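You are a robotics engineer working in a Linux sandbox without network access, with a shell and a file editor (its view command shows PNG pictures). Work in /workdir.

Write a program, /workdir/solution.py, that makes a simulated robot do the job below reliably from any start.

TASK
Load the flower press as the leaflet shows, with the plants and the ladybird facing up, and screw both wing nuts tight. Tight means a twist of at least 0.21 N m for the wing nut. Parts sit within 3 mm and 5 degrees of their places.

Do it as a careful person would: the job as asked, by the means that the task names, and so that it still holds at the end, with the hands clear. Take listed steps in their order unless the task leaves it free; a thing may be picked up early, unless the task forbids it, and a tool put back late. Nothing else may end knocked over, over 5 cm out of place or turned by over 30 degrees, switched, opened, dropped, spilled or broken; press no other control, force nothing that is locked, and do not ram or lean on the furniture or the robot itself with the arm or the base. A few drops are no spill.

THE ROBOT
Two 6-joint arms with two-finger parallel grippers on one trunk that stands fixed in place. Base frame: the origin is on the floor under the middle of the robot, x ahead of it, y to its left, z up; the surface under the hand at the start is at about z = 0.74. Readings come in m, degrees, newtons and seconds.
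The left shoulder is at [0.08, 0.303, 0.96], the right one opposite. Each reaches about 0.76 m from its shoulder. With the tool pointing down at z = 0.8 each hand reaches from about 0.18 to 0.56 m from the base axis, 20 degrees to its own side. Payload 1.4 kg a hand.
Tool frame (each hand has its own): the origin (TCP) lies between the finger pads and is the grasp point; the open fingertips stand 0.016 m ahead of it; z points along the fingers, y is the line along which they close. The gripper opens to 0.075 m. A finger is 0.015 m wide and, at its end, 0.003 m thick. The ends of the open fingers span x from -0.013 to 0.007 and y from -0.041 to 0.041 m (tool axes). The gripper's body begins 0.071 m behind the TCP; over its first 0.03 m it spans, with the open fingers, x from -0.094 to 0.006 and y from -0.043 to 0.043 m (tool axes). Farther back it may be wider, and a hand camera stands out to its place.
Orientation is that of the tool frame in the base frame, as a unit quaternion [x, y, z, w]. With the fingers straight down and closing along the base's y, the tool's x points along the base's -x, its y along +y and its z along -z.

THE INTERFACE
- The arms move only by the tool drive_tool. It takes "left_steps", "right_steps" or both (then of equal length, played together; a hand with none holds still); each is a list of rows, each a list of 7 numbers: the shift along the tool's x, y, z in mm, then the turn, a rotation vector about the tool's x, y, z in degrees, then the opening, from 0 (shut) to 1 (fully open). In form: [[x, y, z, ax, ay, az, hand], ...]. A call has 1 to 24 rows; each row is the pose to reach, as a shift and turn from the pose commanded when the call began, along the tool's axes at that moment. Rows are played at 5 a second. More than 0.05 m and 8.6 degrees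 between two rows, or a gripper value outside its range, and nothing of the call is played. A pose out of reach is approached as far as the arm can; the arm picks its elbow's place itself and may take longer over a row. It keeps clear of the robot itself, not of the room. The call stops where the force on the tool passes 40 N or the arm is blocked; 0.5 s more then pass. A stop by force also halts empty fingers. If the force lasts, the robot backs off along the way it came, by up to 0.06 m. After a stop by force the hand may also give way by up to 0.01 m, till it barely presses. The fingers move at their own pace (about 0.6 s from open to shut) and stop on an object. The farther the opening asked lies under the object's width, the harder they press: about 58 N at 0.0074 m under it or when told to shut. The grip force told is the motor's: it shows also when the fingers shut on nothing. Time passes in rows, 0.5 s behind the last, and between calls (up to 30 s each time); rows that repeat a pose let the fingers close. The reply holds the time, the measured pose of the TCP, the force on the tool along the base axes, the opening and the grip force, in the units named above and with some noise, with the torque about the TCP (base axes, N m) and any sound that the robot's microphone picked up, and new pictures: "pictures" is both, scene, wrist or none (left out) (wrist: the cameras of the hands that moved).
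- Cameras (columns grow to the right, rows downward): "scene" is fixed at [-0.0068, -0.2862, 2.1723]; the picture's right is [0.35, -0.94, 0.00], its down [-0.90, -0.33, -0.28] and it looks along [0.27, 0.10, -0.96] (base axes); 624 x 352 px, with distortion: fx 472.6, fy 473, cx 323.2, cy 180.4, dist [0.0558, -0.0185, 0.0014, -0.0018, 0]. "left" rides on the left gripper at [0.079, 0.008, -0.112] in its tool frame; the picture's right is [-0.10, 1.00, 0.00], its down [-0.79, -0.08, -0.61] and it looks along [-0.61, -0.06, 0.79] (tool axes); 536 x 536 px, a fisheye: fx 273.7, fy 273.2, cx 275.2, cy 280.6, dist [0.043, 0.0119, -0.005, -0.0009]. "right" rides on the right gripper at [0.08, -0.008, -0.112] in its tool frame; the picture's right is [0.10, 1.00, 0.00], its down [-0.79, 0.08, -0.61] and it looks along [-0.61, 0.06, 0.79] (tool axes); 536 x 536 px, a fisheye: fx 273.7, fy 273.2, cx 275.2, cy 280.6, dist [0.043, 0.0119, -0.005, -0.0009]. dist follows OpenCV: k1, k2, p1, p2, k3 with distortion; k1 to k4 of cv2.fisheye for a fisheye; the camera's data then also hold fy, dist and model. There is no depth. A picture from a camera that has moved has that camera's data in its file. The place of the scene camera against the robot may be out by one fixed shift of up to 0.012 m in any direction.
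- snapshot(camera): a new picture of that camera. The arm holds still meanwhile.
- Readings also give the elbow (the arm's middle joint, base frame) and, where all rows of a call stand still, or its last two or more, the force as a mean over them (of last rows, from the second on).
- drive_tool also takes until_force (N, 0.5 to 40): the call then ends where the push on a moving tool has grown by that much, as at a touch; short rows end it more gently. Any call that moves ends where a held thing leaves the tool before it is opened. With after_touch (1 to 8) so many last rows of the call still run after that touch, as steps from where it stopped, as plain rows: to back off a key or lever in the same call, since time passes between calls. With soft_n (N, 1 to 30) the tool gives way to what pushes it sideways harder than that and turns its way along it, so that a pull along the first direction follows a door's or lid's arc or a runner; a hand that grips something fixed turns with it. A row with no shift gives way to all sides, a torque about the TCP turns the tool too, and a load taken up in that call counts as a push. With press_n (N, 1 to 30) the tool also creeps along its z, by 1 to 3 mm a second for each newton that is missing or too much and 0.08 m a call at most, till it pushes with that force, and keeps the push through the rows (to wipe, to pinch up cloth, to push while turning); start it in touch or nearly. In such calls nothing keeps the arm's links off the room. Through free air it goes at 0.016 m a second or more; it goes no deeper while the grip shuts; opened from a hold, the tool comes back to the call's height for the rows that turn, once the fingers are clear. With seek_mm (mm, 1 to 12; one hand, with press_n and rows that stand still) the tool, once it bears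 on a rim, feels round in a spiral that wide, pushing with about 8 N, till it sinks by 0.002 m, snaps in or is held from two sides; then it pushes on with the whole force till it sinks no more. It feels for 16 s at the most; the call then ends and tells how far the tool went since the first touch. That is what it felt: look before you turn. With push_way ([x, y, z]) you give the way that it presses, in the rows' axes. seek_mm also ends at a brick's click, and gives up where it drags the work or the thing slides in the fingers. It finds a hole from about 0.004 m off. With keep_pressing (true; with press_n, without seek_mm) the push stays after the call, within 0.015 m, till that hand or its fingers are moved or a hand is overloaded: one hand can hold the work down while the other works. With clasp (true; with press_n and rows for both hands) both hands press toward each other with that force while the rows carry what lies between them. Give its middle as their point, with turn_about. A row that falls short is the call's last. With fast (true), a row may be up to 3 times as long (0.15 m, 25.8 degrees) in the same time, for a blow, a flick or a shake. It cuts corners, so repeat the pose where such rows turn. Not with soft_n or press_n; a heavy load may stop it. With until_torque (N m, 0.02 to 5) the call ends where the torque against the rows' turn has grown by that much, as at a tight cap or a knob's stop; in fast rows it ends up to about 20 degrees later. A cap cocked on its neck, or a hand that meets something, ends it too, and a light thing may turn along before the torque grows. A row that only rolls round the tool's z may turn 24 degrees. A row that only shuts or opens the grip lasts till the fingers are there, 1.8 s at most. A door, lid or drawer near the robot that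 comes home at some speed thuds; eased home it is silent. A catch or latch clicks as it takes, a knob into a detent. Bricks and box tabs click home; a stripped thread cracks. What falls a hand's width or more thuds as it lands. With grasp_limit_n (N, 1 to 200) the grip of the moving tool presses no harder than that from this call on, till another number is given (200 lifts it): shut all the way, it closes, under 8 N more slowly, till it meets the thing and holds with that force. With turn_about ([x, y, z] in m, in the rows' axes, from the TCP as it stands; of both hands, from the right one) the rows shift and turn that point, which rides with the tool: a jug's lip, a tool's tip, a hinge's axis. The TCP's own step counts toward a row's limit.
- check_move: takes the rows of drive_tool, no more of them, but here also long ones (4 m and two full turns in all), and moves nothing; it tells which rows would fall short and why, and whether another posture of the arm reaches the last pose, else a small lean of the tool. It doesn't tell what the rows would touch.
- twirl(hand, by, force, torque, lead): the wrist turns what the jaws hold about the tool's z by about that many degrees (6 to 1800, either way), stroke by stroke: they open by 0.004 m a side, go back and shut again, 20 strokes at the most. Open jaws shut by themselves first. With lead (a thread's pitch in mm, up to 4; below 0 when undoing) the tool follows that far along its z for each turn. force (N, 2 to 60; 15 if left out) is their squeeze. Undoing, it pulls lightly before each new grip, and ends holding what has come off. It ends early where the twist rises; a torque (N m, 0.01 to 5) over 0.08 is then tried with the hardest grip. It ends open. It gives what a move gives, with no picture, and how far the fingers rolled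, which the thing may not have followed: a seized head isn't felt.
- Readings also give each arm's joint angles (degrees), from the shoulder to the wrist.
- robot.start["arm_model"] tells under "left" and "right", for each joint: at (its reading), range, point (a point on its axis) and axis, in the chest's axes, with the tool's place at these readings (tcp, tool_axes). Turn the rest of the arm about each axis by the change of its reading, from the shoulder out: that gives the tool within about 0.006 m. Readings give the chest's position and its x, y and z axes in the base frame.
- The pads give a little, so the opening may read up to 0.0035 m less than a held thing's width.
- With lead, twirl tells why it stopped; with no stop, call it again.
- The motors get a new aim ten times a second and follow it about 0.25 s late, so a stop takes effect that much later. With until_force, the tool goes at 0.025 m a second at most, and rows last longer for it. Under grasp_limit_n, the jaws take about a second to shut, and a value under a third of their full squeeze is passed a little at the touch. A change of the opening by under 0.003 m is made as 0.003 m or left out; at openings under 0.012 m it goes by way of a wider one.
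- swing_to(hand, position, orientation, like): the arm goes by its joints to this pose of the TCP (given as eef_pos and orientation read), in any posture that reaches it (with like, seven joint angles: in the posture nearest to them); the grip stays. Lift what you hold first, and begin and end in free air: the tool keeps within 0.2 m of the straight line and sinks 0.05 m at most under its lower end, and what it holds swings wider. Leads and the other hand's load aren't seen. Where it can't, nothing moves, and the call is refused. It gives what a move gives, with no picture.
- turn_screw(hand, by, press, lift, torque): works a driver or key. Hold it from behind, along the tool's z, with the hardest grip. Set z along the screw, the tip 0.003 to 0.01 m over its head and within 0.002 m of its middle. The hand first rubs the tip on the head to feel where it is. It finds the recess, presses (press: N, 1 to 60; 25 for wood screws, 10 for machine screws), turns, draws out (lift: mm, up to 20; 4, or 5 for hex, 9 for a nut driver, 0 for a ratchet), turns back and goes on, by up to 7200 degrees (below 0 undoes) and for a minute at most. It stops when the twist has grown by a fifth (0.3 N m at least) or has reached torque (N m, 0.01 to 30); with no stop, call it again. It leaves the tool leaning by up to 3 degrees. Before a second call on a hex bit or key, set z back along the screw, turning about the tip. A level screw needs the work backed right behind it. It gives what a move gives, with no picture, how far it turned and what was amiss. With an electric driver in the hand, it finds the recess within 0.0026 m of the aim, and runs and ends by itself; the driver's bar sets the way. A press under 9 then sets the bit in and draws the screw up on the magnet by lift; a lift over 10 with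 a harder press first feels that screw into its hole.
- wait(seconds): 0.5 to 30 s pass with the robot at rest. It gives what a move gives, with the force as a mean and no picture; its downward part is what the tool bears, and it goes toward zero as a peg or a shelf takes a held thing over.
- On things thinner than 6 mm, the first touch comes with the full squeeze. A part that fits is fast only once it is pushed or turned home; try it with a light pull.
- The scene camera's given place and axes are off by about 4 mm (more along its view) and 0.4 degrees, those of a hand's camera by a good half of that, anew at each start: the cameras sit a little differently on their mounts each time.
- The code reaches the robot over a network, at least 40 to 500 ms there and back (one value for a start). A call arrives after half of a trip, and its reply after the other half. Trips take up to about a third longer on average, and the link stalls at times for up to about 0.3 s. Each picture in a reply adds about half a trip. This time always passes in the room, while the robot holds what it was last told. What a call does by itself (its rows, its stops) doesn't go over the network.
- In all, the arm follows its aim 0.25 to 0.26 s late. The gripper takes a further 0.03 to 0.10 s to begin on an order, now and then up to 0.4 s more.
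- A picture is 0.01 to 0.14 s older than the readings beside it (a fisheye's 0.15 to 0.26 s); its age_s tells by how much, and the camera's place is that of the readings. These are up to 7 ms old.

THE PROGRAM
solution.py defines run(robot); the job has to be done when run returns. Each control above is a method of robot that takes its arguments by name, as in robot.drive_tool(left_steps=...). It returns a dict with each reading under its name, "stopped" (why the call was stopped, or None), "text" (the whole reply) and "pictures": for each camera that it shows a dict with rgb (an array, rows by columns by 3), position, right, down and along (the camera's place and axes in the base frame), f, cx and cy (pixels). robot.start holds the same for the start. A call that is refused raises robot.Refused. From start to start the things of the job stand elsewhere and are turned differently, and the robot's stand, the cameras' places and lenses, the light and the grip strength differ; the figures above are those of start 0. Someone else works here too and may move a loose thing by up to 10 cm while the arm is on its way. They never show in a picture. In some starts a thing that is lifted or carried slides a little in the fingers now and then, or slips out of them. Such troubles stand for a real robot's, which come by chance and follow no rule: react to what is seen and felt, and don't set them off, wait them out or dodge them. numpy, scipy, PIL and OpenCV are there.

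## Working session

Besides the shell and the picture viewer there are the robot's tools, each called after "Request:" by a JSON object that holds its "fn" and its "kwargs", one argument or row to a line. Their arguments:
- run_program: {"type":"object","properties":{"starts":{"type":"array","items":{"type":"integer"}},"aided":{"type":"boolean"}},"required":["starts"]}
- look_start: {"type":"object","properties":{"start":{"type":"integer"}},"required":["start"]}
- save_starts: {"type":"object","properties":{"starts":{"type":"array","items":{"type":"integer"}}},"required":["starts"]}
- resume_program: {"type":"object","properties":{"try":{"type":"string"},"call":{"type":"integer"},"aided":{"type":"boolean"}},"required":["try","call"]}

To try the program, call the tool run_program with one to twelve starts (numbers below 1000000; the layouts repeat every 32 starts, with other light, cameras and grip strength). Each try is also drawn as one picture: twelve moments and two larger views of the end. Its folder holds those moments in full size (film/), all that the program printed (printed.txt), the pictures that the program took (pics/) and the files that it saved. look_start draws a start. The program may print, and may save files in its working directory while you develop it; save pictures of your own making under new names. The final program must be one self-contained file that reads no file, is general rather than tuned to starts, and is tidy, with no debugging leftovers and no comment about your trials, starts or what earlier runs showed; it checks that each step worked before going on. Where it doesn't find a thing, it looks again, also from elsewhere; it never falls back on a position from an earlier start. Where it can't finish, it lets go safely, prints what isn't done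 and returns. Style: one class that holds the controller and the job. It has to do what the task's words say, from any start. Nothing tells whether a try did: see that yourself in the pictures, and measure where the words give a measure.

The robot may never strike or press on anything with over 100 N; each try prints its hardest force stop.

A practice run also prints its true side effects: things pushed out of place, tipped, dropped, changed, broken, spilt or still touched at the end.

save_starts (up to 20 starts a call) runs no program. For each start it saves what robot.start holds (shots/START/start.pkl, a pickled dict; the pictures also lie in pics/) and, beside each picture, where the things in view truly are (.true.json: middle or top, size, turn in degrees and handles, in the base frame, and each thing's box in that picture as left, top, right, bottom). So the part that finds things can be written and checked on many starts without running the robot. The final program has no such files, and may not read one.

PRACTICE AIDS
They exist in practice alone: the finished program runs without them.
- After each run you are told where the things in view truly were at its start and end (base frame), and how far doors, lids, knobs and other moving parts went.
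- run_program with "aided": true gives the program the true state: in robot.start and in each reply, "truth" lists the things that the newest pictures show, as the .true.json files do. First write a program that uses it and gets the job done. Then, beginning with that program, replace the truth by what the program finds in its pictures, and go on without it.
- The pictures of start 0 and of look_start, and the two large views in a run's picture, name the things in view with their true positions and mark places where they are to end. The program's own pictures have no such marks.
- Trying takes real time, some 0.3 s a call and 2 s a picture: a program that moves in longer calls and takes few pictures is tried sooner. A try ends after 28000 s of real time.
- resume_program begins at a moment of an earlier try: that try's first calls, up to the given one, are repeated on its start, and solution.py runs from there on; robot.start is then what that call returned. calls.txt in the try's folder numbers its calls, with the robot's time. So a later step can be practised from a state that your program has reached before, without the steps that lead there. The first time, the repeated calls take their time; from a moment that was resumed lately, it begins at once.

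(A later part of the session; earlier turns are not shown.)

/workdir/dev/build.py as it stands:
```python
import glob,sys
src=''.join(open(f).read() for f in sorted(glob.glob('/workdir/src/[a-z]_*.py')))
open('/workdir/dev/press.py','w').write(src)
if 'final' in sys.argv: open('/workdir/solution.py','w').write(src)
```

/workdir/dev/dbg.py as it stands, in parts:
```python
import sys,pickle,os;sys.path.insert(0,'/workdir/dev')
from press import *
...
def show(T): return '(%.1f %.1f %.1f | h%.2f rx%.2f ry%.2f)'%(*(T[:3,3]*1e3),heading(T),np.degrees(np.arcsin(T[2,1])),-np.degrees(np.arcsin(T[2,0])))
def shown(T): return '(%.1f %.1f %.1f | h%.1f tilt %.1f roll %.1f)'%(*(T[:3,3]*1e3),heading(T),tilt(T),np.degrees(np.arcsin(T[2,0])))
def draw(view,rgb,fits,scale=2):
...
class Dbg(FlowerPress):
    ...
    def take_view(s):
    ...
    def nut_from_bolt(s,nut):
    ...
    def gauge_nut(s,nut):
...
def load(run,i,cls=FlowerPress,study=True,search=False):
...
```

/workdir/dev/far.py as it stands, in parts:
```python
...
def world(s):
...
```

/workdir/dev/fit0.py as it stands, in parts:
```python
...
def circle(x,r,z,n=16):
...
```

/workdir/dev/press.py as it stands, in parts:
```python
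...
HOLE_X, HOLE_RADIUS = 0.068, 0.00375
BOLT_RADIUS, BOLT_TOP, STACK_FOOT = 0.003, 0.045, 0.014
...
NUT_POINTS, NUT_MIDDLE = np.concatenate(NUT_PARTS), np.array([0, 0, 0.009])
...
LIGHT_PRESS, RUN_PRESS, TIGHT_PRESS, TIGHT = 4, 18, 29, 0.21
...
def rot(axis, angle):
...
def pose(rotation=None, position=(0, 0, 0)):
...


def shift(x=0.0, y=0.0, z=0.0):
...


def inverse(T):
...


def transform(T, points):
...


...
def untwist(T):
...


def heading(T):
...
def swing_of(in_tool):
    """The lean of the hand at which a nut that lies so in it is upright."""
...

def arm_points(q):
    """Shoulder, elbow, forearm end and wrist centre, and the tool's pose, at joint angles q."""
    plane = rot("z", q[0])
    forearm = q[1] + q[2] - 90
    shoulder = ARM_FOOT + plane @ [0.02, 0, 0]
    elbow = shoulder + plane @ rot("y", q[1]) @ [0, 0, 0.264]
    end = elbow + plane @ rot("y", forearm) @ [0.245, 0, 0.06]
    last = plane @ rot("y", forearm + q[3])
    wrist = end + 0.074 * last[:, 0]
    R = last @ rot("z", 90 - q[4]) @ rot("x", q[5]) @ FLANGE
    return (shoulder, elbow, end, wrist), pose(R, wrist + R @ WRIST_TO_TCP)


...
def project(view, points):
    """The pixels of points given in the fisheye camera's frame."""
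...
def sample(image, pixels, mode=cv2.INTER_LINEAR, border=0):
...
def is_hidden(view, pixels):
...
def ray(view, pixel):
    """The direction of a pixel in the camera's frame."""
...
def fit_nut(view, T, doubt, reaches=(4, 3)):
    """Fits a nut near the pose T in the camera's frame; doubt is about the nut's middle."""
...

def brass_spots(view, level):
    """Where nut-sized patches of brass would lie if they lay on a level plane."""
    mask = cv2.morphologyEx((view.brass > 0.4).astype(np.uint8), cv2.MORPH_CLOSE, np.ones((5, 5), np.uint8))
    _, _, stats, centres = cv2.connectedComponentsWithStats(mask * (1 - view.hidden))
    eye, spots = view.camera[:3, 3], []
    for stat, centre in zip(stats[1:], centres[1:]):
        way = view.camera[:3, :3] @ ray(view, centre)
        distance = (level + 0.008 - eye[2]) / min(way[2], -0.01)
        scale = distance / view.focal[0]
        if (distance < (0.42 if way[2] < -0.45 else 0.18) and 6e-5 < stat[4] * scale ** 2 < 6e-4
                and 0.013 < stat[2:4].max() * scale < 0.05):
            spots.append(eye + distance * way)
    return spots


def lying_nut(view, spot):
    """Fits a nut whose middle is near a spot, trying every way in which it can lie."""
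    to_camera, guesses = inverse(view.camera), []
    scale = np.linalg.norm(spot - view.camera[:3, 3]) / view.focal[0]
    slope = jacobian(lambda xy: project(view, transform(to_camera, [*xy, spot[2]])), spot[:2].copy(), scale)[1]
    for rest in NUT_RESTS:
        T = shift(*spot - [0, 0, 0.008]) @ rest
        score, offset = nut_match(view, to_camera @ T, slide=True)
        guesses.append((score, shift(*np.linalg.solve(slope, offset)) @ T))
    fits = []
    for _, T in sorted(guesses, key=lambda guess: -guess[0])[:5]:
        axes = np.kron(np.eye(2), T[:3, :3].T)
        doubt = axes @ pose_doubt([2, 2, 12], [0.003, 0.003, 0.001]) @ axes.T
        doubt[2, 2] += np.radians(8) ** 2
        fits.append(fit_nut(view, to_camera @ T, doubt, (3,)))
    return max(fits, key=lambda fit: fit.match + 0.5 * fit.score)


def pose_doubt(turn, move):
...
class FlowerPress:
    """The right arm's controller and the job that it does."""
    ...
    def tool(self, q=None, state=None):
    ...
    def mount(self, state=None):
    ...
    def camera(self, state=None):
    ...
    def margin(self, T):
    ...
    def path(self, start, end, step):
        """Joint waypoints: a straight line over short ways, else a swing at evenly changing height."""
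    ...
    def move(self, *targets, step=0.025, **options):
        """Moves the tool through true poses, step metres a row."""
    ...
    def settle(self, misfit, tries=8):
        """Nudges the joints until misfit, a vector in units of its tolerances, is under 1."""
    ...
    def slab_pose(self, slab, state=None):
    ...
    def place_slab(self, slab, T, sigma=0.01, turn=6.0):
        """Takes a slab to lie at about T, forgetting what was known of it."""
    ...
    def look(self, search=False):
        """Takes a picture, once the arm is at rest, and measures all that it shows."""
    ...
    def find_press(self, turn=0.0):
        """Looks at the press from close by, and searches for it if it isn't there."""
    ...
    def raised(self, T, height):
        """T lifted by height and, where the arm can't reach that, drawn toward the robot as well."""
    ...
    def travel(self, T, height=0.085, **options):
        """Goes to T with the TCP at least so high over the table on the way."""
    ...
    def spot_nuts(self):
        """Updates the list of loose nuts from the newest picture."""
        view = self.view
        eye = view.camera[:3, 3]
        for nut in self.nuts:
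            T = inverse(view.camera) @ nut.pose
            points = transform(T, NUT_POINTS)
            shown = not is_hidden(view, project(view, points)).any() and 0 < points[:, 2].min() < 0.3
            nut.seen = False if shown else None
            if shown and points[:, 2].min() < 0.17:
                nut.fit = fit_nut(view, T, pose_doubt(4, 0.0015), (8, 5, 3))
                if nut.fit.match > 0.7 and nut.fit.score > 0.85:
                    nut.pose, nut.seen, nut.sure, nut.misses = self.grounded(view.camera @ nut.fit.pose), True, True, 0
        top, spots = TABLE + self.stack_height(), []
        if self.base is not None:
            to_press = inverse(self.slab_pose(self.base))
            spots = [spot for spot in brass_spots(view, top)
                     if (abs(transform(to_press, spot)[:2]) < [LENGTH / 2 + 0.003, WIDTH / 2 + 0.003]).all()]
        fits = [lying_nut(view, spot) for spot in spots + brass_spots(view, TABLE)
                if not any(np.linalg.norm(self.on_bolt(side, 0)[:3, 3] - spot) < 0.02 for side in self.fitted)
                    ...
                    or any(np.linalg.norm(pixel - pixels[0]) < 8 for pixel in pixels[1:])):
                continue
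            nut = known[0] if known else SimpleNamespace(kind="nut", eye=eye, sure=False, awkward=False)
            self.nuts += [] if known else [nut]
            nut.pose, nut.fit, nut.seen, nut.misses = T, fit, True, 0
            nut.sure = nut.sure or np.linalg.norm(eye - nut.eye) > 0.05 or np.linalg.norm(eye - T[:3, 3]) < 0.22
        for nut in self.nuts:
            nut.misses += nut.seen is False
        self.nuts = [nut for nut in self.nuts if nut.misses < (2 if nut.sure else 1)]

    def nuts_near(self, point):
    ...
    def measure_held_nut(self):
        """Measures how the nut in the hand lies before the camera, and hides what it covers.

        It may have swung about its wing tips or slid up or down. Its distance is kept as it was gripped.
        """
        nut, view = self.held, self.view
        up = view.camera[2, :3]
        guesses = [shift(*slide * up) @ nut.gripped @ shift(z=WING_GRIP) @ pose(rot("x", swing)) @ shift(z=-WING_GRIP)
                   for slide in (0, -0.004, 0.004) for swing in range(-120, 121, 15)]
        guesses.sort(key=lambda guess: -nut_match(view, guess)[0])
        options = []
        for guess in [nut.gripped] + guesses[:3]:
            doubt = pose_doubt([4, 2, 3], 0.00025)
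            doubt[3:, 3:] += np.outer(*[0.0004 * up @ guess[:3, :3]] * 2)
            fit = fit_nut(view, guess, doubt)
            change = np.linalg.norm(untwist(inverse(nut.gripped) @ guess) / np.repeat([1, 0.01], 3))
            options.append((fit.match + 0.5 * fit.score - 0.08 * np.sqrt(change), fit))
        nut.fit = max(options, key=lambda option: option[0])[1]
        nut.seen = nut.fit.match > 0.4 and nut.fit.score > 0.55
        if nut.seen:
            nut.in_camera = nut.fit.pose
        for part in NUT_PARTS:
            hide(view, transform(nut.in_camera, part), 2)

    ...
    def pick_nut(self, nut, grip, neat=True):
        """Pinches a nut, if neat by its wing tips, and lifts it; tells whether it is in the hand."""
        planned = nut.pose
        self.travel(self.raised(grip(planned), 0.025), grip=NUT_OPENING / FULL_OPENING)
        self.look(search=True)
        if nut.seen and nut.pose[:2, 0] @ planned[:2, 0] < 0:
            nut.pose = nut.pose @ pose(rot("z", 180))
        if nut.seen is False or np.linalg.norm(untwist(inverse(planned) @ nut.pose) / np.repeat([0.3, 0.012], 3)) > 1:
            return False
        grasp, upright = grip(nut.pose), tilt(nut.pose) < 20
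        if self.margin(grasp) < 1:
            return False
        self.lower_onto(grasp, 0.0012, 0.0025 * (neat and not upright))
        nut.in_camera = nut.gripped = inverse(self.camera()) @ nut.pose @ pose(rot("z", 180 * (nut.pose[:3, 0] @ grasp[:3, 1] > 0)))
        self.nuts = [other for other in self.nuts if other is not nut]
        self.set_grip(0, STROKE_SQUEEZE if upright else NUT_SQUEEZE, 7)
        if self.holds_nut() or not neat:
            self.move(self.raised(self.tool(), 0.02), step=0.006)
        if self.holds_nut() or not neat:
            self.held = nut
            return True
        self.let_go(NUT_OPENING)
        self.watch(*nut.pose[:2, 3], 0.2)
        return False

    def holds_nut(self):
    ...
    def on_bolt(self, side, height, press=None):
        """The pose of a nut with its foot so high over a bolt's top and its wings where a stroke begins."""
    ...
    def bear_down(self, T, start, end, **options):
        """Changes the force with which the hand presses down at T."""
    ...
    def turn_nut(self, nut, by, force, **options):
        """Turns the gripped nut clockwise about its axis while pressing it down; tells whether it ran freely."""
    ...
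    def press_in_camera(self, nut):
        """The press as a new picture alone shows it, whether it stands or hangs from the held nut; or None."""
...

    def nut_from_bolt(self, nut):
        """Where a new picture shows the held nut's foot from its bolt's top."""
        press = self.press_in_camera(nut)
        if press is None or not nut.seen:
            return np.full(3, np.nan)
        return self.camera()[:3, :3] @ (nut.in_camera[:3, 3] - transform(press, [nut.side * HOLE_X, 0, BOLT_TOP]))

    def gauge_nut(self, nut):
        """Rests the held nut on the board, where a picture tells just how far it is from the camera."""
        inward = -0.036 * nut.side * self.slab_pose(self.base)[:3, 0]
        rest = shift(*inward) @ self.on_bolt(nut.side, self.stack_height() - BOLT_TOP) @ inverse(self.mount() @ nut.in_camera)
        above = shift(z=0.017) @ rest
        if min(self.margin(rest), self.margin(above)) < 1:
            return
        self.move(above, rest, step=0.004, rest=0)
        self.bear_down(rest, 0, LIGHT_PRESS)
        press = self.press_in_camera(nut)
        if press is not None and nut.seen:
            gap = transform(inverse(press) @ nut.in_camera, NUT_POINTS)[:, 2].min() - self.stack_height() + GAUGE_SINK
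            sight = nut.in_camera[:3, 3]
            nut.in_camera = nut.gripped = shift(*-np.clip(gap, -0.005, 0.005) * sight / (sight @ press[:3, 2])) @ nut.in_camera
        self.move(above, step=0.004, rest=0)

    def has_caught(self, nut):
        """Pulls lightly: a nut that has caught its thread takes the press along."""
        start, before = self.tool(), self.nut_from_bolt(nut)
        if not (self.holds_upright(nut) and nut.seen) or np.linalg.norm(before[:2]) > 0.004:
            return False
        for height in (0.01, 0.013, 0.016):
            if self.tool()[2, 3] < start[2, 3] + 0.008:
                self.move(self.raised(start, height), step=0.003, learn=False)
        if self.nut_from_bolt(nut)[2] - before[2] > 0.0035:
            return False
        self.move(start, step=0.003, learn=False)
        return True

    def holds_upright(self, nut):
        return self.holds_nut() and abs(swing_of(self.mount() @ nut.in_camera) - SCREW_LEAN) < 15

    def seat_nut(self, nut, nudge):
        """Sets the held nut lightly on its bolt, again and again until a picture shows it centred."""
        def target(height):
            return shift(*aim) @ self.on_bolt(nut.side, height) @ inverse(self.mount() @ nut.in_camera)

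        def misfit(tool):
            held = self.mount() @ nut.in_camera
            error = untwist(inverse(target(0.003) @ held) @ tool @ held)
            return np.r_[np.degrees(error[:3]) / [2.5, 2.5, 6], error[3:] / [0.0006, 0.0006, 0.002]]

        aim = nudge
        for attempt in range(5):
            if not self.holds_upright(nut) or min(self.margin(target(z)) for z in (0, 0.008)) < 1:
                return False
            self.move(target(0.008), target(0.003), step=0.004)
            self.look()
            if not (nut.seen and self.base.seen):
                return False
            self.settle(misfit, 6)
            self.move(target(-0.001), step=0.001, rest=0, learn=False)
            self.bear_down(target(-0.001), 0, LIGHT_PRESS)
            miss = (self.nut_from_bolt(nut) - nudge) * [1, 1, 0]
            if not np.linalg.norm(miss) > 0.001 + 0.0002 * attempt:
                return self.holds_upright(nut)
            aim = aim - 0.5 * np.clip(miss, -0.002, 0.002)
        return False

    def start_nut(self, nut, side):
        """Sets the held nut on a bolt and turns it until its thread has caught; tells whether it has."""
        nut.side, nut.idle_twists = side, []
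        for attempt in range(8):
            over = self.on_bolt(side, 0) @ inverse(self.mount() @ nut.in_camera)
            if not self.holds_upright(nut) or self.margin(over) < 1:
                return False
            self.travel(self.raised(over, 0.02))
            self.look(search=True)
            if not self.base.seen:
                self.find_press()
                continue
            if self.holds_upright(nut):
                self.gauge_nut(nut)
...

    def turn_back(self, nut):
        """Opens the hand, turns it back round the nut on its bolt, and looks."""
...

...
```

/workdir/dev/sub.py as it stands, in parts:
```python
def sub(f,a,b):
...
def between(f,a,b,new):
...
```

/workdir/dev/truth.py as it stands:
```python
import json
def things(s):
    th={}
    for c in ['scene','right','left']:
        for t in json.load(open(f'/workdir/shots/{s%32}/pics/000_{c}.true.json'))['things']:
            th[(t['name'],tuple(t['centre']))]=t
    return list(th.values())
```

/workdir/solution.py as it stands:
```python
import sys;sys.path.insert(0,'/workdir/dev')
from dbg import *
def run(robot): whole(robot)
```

```bash
cd /workdir && cat dev/sub.py dev/far.py && cat > /tmp/e1.py <<'E'
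import sys;sys.path.insert(0,'/workdir/dev')
from sub import *
between('g','    def nut_from_bolt(self, nut):','    def gauge_nut(self, nut):','''    def gap_to_bolt(self, nut):
        """How far a new picture shows the held nut from its seat on the bolt, across the line of sight; 0 if unsure."""
        press = self.press_in_camera(nut)
        if press is None or not self.holds_nut():
            return 0.0
        seat = transform(press, [nut.side * HOLE_X, 0, BOLT_TOP - 0.0025])
        return np.linalg.norm(np.cross(seat, nut.in_camera[:3, 3])) / np.linalg.norm(seat)

''')
between('g','    def has_caught(self, nut):','    def holds_upright(self, nut):','''    def has_caught(self, nut):
        """Pulls lightly: a nut that has caught its thread takes the press along, and is set down again."""
        start, height = self.tool(), 0.007
        for rise, least, most in ((0.008, 0.0001, 0.0025), (0.015, 0.0, 0.006)):
            while self.tool()[2, 3] < start[2, 3] + rise and height < rise + 0.008:
                height = max(height + 0.003, rise + 0.002)
                self.move(self.raised(start, height), step=0.003, learn=False)
            if least <= self.gap_to_bolt(nut) < most:
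                self.move(start, step=0.003, learn=False)
                return True
        return False

''')
between('g','    def seat_nut(self, nut, nudge):','    def turn_back(self, nut):','''    def seat_nut(self, nut, nudge):
        """Lines the held nut up over its bolt and sets it lightly on the tip; tells whether it got there."""
        def target(height):
            return shift(*nudge) @ self.on_bolt(nut.side, height) @ inverse(self.mount() @ nut.in_camera)

        def misfit(tool):
            held = self.mount() @ nut.in_camera
            error = untwist(inverse(target(0.003) @ held) @ tool @ held)
            return np.r_[np.degrees(error[:3]) / [2.5, 2.5, 6], error[3:] / [0.0006, 0.0006, 0.002]]

        if not self.holds_upright(nut) or min(self.margin(target(z)) for z in (0, 0.008)) < 1:
            return False
        self.move(target(0.008), target(0.003), step=0.004)
        self.look()
        if not (nut.seen and self.base.seen):
            return False
        self.settle(misfit, 6)
        self.move(target(-0.001), step=0.001, rest=0, learn=False)
        self.bear_down(target(-0.001), 0, LIGHT_PRESS)
        return True

    def start_nut(self, nut, side):
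        """Sets the held nut on a bolt and turns it until its thread has caught; tells whether it has."""
        nut.side, nut.idle_twists = side, []
        for attempt in range(10):
            over = self.on_bolt(side, 0) @ inverse(self.mount() @ nut.in_camera)
            if not self.holds_upright(nut) or self.margin(over) < 1 or (attempt > 1 and not nut.seen):
                return False
            self.travel(self.raised(over, 0.02))
            self.look(search=True)
            if not self.base.seen:
                self.find_press()
                continue
            if self.holds_upright(nut) and attempt % 3 < 2:
                self.gauge_nut(nut)
            if self.seat_nut(nut, spiral(attempt)):
                held = self.camera() @ nut.in_camera
                nut.pose = pose(rot("z", heading(held)), held[:3, 3])
                self.turn_nut(nut, 180, LIGHT_PRESS + 1)
                caught = self.has_caught(nut)
                self.place_slab(self.base, self.slab_pose(self.base), 0.004, 3.0)
                if caught:
                    return True
        return False

''')
sub('a','''def arm_points(q):''','''def spiral(attempt):
    """How far beside its aim an attempt feels for a hole: the first two go for the aim itself."""
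    return 0.0009 * np.sqrt(max(attempt - 1, 0)) * np.array([np.cos(2.4 * attempt), np.sin(2.4 * attempt), 0])


def arm_points(q):''')
sub('f','doubt = pose_doubt([4, 2, 3], 0.00025)','doubt = pose_doubt([4, 2, 4], [0.0015, 0.00025, 0.00025])')
sub('f','fit = fit_nut(view, guess, doubt)\n','fit = fit_nut(view, guess, doubt, (6, 4, 3))\n')
sub('f','''        nut.in_camera = nut.gripped = inverse(self.camera()) @ nut.pose @ pose(rot("z", 180 * (nut.pose[:3, 0] @ grasp[:3, 1] > 0)))
''','''        held = inverse(self.tool()) @ nut.pose @ pose(rot("z", 180 * (nut.pose[:3, 0] @ grasp[:3, 1] > 0)))
        nut.in_camera = nut.gripped = inverse(self.mount()) @ shift(y=-transform(held, NUT_MIDDLE)[1]) @ held
''')
E
python /tmp/e1.py && python dev/build.py && cat > dev/n14.py <<'E'
import sys,glob,time;sys.path.insert(0,'/workdir/dev')
from dbg import *
from multiprocessing import Pool
def one(run):
    ids=sorted(int(f.split('/')[-1][:-4]) for f in glob.glob(f'/workdir/runs/{run}/d/*.pkl'));out=[]
    for i in ids:
        p=load(run,i,study=False)
        if p.held is None or p.held.kind!='nut': continue
        h=p.mount()@p.held.gripped;p.held.gripped=inverse(p.mount())@shift(y=-transform(h,NUT_MIDDLE)[1])@h
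        FlowerPress.take_view(p);n=p.held
        out.append((i,n.seen,n.fit.match,n.fit.score,1e3*transform(p.mount()@n.in_camera,NUT_MIDDLE)[1],swing_of(p.mount()@n.in_camera)))
    A=np.array(out)
    return '%s n %d y %.1f..%.1f low: %s'%(run,len(A),A[:,4].min(),A[:,4].max(),' '.join('%d(%.2f %.2f s%.0f)'%(a[0],a[2],a[3],a[5]) for a in A if a[3]<.8)) if len(A) else run
if __name__=='__main__':
    for l in Pool(2).imap(one,sys.argv[1:]): print(l)
E
python dev/n14.py $(cd runs; ls -d 037*)
```

```text
def sub(f,a,b):
    f='/workdir/src/'+[n for n in __import__('os').listdir('/workdir/src') if n.startswith(f+'_')][0]
    s=open(f).read();assert s.count(a)==1,(f,s.count(a),a);open(f,'w').write(s.replace(a,b))
def between(f,a,b,new):
    f='/workdir/src/'+[n for n in __import__('os').listdir('/workdir/src') if n.startswith(f+'_')][0]
    s=open(f).read();i=s.index(a);j=s.index(b,i) if b else len(s);open(f,'w').write(s[:i]+new+s[j:])
import sys;sys.path.insert(0,'/workdir/dev')
from dbg import *
from truth import things
KIND={'flower press base':'base','daisy blotter':'daisy','fern blotter':'fern','corrugated card':'card','ladybird board':'ladybird'}
def world(s):
    r=SimpleNamespace(start=pickle.load(open(f'/workdir/shots/{s}/start.pkl','rb')))
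    p=FlowerPress(r);p.state[:33]=0
    for t in things(s):
        k=KIND.get(t['name'])
        if k:
            b=SimpleNamespace(kind=k,flat=True,seen=True,misses=0)
            if any(np.linalg.norm(p.slab_pose(o)[:2,3]-t['centre'][:2])<.01 for o in p.slabs): continue
            p.place_slab(b,pose(rot('z',t['yaw']),(*t['centre'][:2],TABLE+(k!='base')*REST_HEIGHT)))
            if k=='base': p.base=b
            else: p.rests.append(p.slab_pose(b))
        elif t['name']=='wing nut':
            if any(np.linalg.norm(transform(o.pose,NUT_MIDDLE)[:2]-t['centre'][:2])<.01 for o in p.nuts): continue
            p.nuts.append(SimpleNamespace(kind='nut',pose=pose(rot('z',t['yaw']),(*t['centre'][:2],TABLE))@pose(rot('x',90),(0,.009,.0067)),sure=True,misses=0,seen=True,awkward=False))
    p.outline_parts()
    return p
037_start77 n 26 y -0.2..0.1 low: 
037_start78 n 14 y -0.1..0.5 low: 52(0.63 0.57 s75) 78(0.87 0.67 s61)
037_start79 n 19 y -0.2..1.0 low: 39(0.42 0.35 s77) 72(0.57 0.40 s-104) 80(0.64 0.71 s-77)
037_start80 n 30 y -0.1..0.1 low: 
037_start81 n 63 y 0.4..0.9 low: 
037_start82
037_start83 n 48 y -1.7..1.3 low: 44(0.59 0.26 s126) 58(0.88 0.77 s-15)
037_start84 n 32 y 0.4..0.9 low: 
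037_start85 n 71 y -6.1..1.2 low: 32(0.81 0.80 s-64) 92(0.00 0.00 s2) 100(0.54 0.60 s-27) 104(0.76 0.77 s-15) 123(0.80 0.73 s-26) 134(0.89 0.78 s-42)
037_start86 n 1 y 0.7..0.7 low: 
```

```bash
cd /workdir && cat > /tmp/e2.py <<'E'
import sys;sys.path.insert(0,'/workdir/dev')
from sub import *
between('b','def brass_spots(view, level):','def lying_nut(view, spot):','''def brass_spots(view, level):
    """Where nut-sized patches of brass would lie if they lay on a level plane; a large one may be two nuts."""
    mask = cv2.morphologyEx((view.brass > 0.4).astype(np.uint8), cv2.MORPH_CLOSE, np.ones((5, 5), np.uint8))
    count, labels, stats, centres = cv2.connectedComponentsWithStats(mask * (1 - view.hidden))
    eye, spots = view.camera[:3, 3], []

    def on_plane(pixel):
        way = view.camera[:3, :3] @ ray(view, pixel)
        return eye + way * (level + 0.008 - eye[2]) / min(way[2], -0.01)

    for k in range(1, count):
        spot = on_plane(centres[k])
        scale = np.linalg.norm(spot - eye) / view.focal[0]
        area, size = stats[k, 4] * scale ** 2, stats[k, 2:4].max() * scale
        if not in_plain_sight(view, spot) or area < 6e-5 or size < 0.013:
            continue
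        if area < 6e-4 and size < 0.05:
            spots.append(spot)
        if 4e-4 < area < 1.2e-3 and size < 0.08:
            pixels = np.argwhere(labels == k)[:, ::-1] - centres[k]
            half = pixels @ np.linalg.eigh(pixels.T @ pixels)[1][:, 1] > 0
            spots += [on_plane(centres[k] + pixels[part].mean(0)) for part in (half, ~half)]
    return spots


def in_plain_sight(view, point):
    sight = point - view.camera[:3, 3]
    distance = np.linalg.norm(sight)
    return distance < (0.42 if sight[2] < -0.45 * distance else 0.18)


''')
sub('f','''            shown = not is_hidden(view, project(view, points)).any() and 0 < points[:, 2].min() < 0.3
''','''            shown = (not is_hidden(view, project(view, points)).any() and 0 < points[:, 2].min() < 0.3
                     and in_plain_sight(view, nut.pose[:3, 3]))
''')
sub('f','if nut.fit.match > 0.7 and nut.fit.score > 0.85:','if nut.fit.match > 0.6 and nut.fit.score > 0.87:')
sub('f','''        self.nuts = [nut for nut in self.nuts if nut.misses < (2 if nut.sure else 1)]
''','''        self.nuts = sorted((nut for nut in self.nuts if nut.sure or not nut.misses), key=lambda nut: nut.misses)[:4]
''')
E
python /tmp/e2.py && python dev/build.py && cat > dev/n15.py <<'E'
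import sys,glob,time;sys.path.insert(0,'/workdir/dev')
from dbg import *
run=sys.argv[1];ims=[]
for i in map(int,sys.argv[2:]):
    p=load(run,i,search=True)
    print(i,[(shown(n.pose),n.seen,n.misses,n.seen and (round(n.fit.match,2),round(n.fit.score,2))) for n in p.nuts])
    im=draw(p.view,p.reply['pictures']['right']['rgb'],[n.fit for n in p.nuts if n.seen],3)
    u=project(p.view,transform(inverse(p.view.camera),[.416,-.058,.748]))*3;x,y=np.clip(u.astype(int),150,1450)
    ims.append(im[y-150:y+150,x-150:x+150])
cv2.imwrite('/workdir/view/a.jpg',np.hstack(ims))
E
python dev/n15.py 037_start86 45 46 48 53 54
```

```text
45 [('(424.5 -64.7 740.1 | h34.9 tilt 0.6 roll -0.4)', True, 0, (np.float64(0.66), np.float64(0.91))), ('(405.8 -46.3 746.9 | h75.1 tilt 91.4 roll -4.3)', False, 2, False)]
46 [('(424.0 -60.7 740.1 | h34.4 tilt 0.7 roll -0.2)', True, 0, (np.float64(0.65), np.float64(0.98))), ('(406.4 -41.7 750.0 | h65.0 tilt 119.5 roll -1.2)', True, 0, (np.float64(0.62), np.float64(0.89)))]
48 [('(407.7 -62.7 746.7 | h126.3 tilt 88.3 roll 6.3)', True, 0, (np.float64(0.69), np.float64(0.68)))]
53 [('(408.6 -60.5 746.6 | h122.8 tilt 89.4 roll 9.2)', True, 0, (np.float64(0.68), np.float64(0.68)))]
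54 [('(407.5 -46.1 750.0 | h65.9 tilt 119.5 roll -1.2)', True, 0, (np.float64(0.71), np.float64(0.99)))]
```

View /workdir/view/a.jpg

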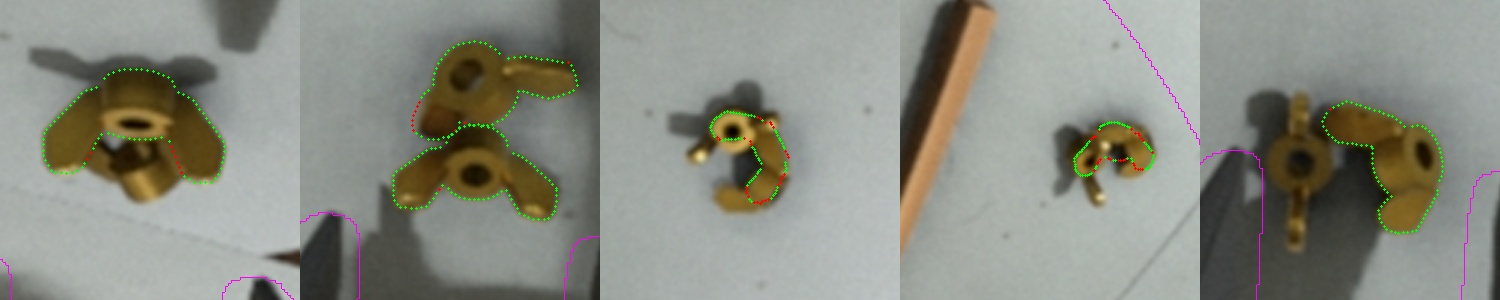

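```bash
cd /workdir && ls shots/9 shots/9/pics && python - <<'E'
import sys;sys.path.insert(0,'/workdir/dev')
from far import *
ims=[]
for s in (9,31):
    st=pickle.load(open(f'/workdir/shots/{s}/start.pkl','rb'));pic=st['pictures']['scene']
    xs,ys=np.arange(.95,.05,-.0015),np.arange(.25,-.8,-.0015)
    Y,X=np.meshgrid(ys,xs);P=np.dstack([X,Y,0*X+.745])
    C=pose(np.array([pic['right'],pic['down'],pic['along']]).T,pic['position']);Q=transform(inverse(C),P).reshape(-1,3)
    u=cv2.projectPoints(Q,np.zeros(3),np.zeros(3),np.array([[pic['f'],0,pic['cx']],[0,pic['fy'],pic['cy']],[0,0,1.]]),np.array(pic['dist']))[0].reshape(*X.shape,2)
    im=sample(np.ascontiguousarray(pic['rgb'][:,:,::-1]),u,cv2.INTER_CUBIC)
    p=world(s);f=lambda q:(int((.25-q[1])/.0015),int((.95-q[0])/.0015))
    cv2.polylines(im,[np.array([f(q) for q in cv2.convexHull(np.float32(p.footprints))[:,0]])],True,(0,0,255),1)
    for r in (.3,.4,.5,.6,.7): cv2.circle(im,f(ARM_FOOT),int(r/.0015),(255,0,0),1)
    ims.append(im)
    for b in p.slabs: print(s,b.kind,show(p.slab_pose(b)))
cv2.imwrite('/workdir/view/a.jpg',np.hstack(ims))
E
```

```text
shots/9:
pics
start.pkl

shots/9/pics:
000_left.json
000_left.png
000_left.true.json
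000_right.json
000_right.png
000_right.true.json
000_scene.json
000_scene.png
000_scene.true.json
9 base (441.0 -333.0 740.0 | h-180.00 rx0.00 ry-0.00)
9 daisy (562.0 -66.0 752.0 | h-76.00 rx0.00 ry-0.00)
9 card (499.0 -474.0 752.0 | h-76.00 rx0.00 ry-0.00)
9 fern (586.0 -452.0 752.0 | h-76.00 rx0.00 ry-0.00)
9 card (475.0 -87.0 752.0 | h-76.00 rx0.00 ry-0.00)
9 ladybird (649.0 -45.0 752.0 | h-76.00 rx0.00 ry-0.00)
31 base (574.0 -288.0 740.0 | h-178.00 rx0.00 ry-0.00)
31 daisy (599.0 -22.0 752.0 | h-65.00 rx0.00 ry-0.00)
31 card (542.0 -523.0 752.0 | h-85.00 rx0.00 ry-0.00)
31 fern (632.0 -515.0 752.0 | h-85.00 rx0.00 ry-0.00)
31 card (517.0 -60.0 752.0 | h-65.00 rx0.00 ry-0.00)
31 ladybird (680.0 17.0 752.0 | h-65.00 rx0.00 ry-0.00)
```

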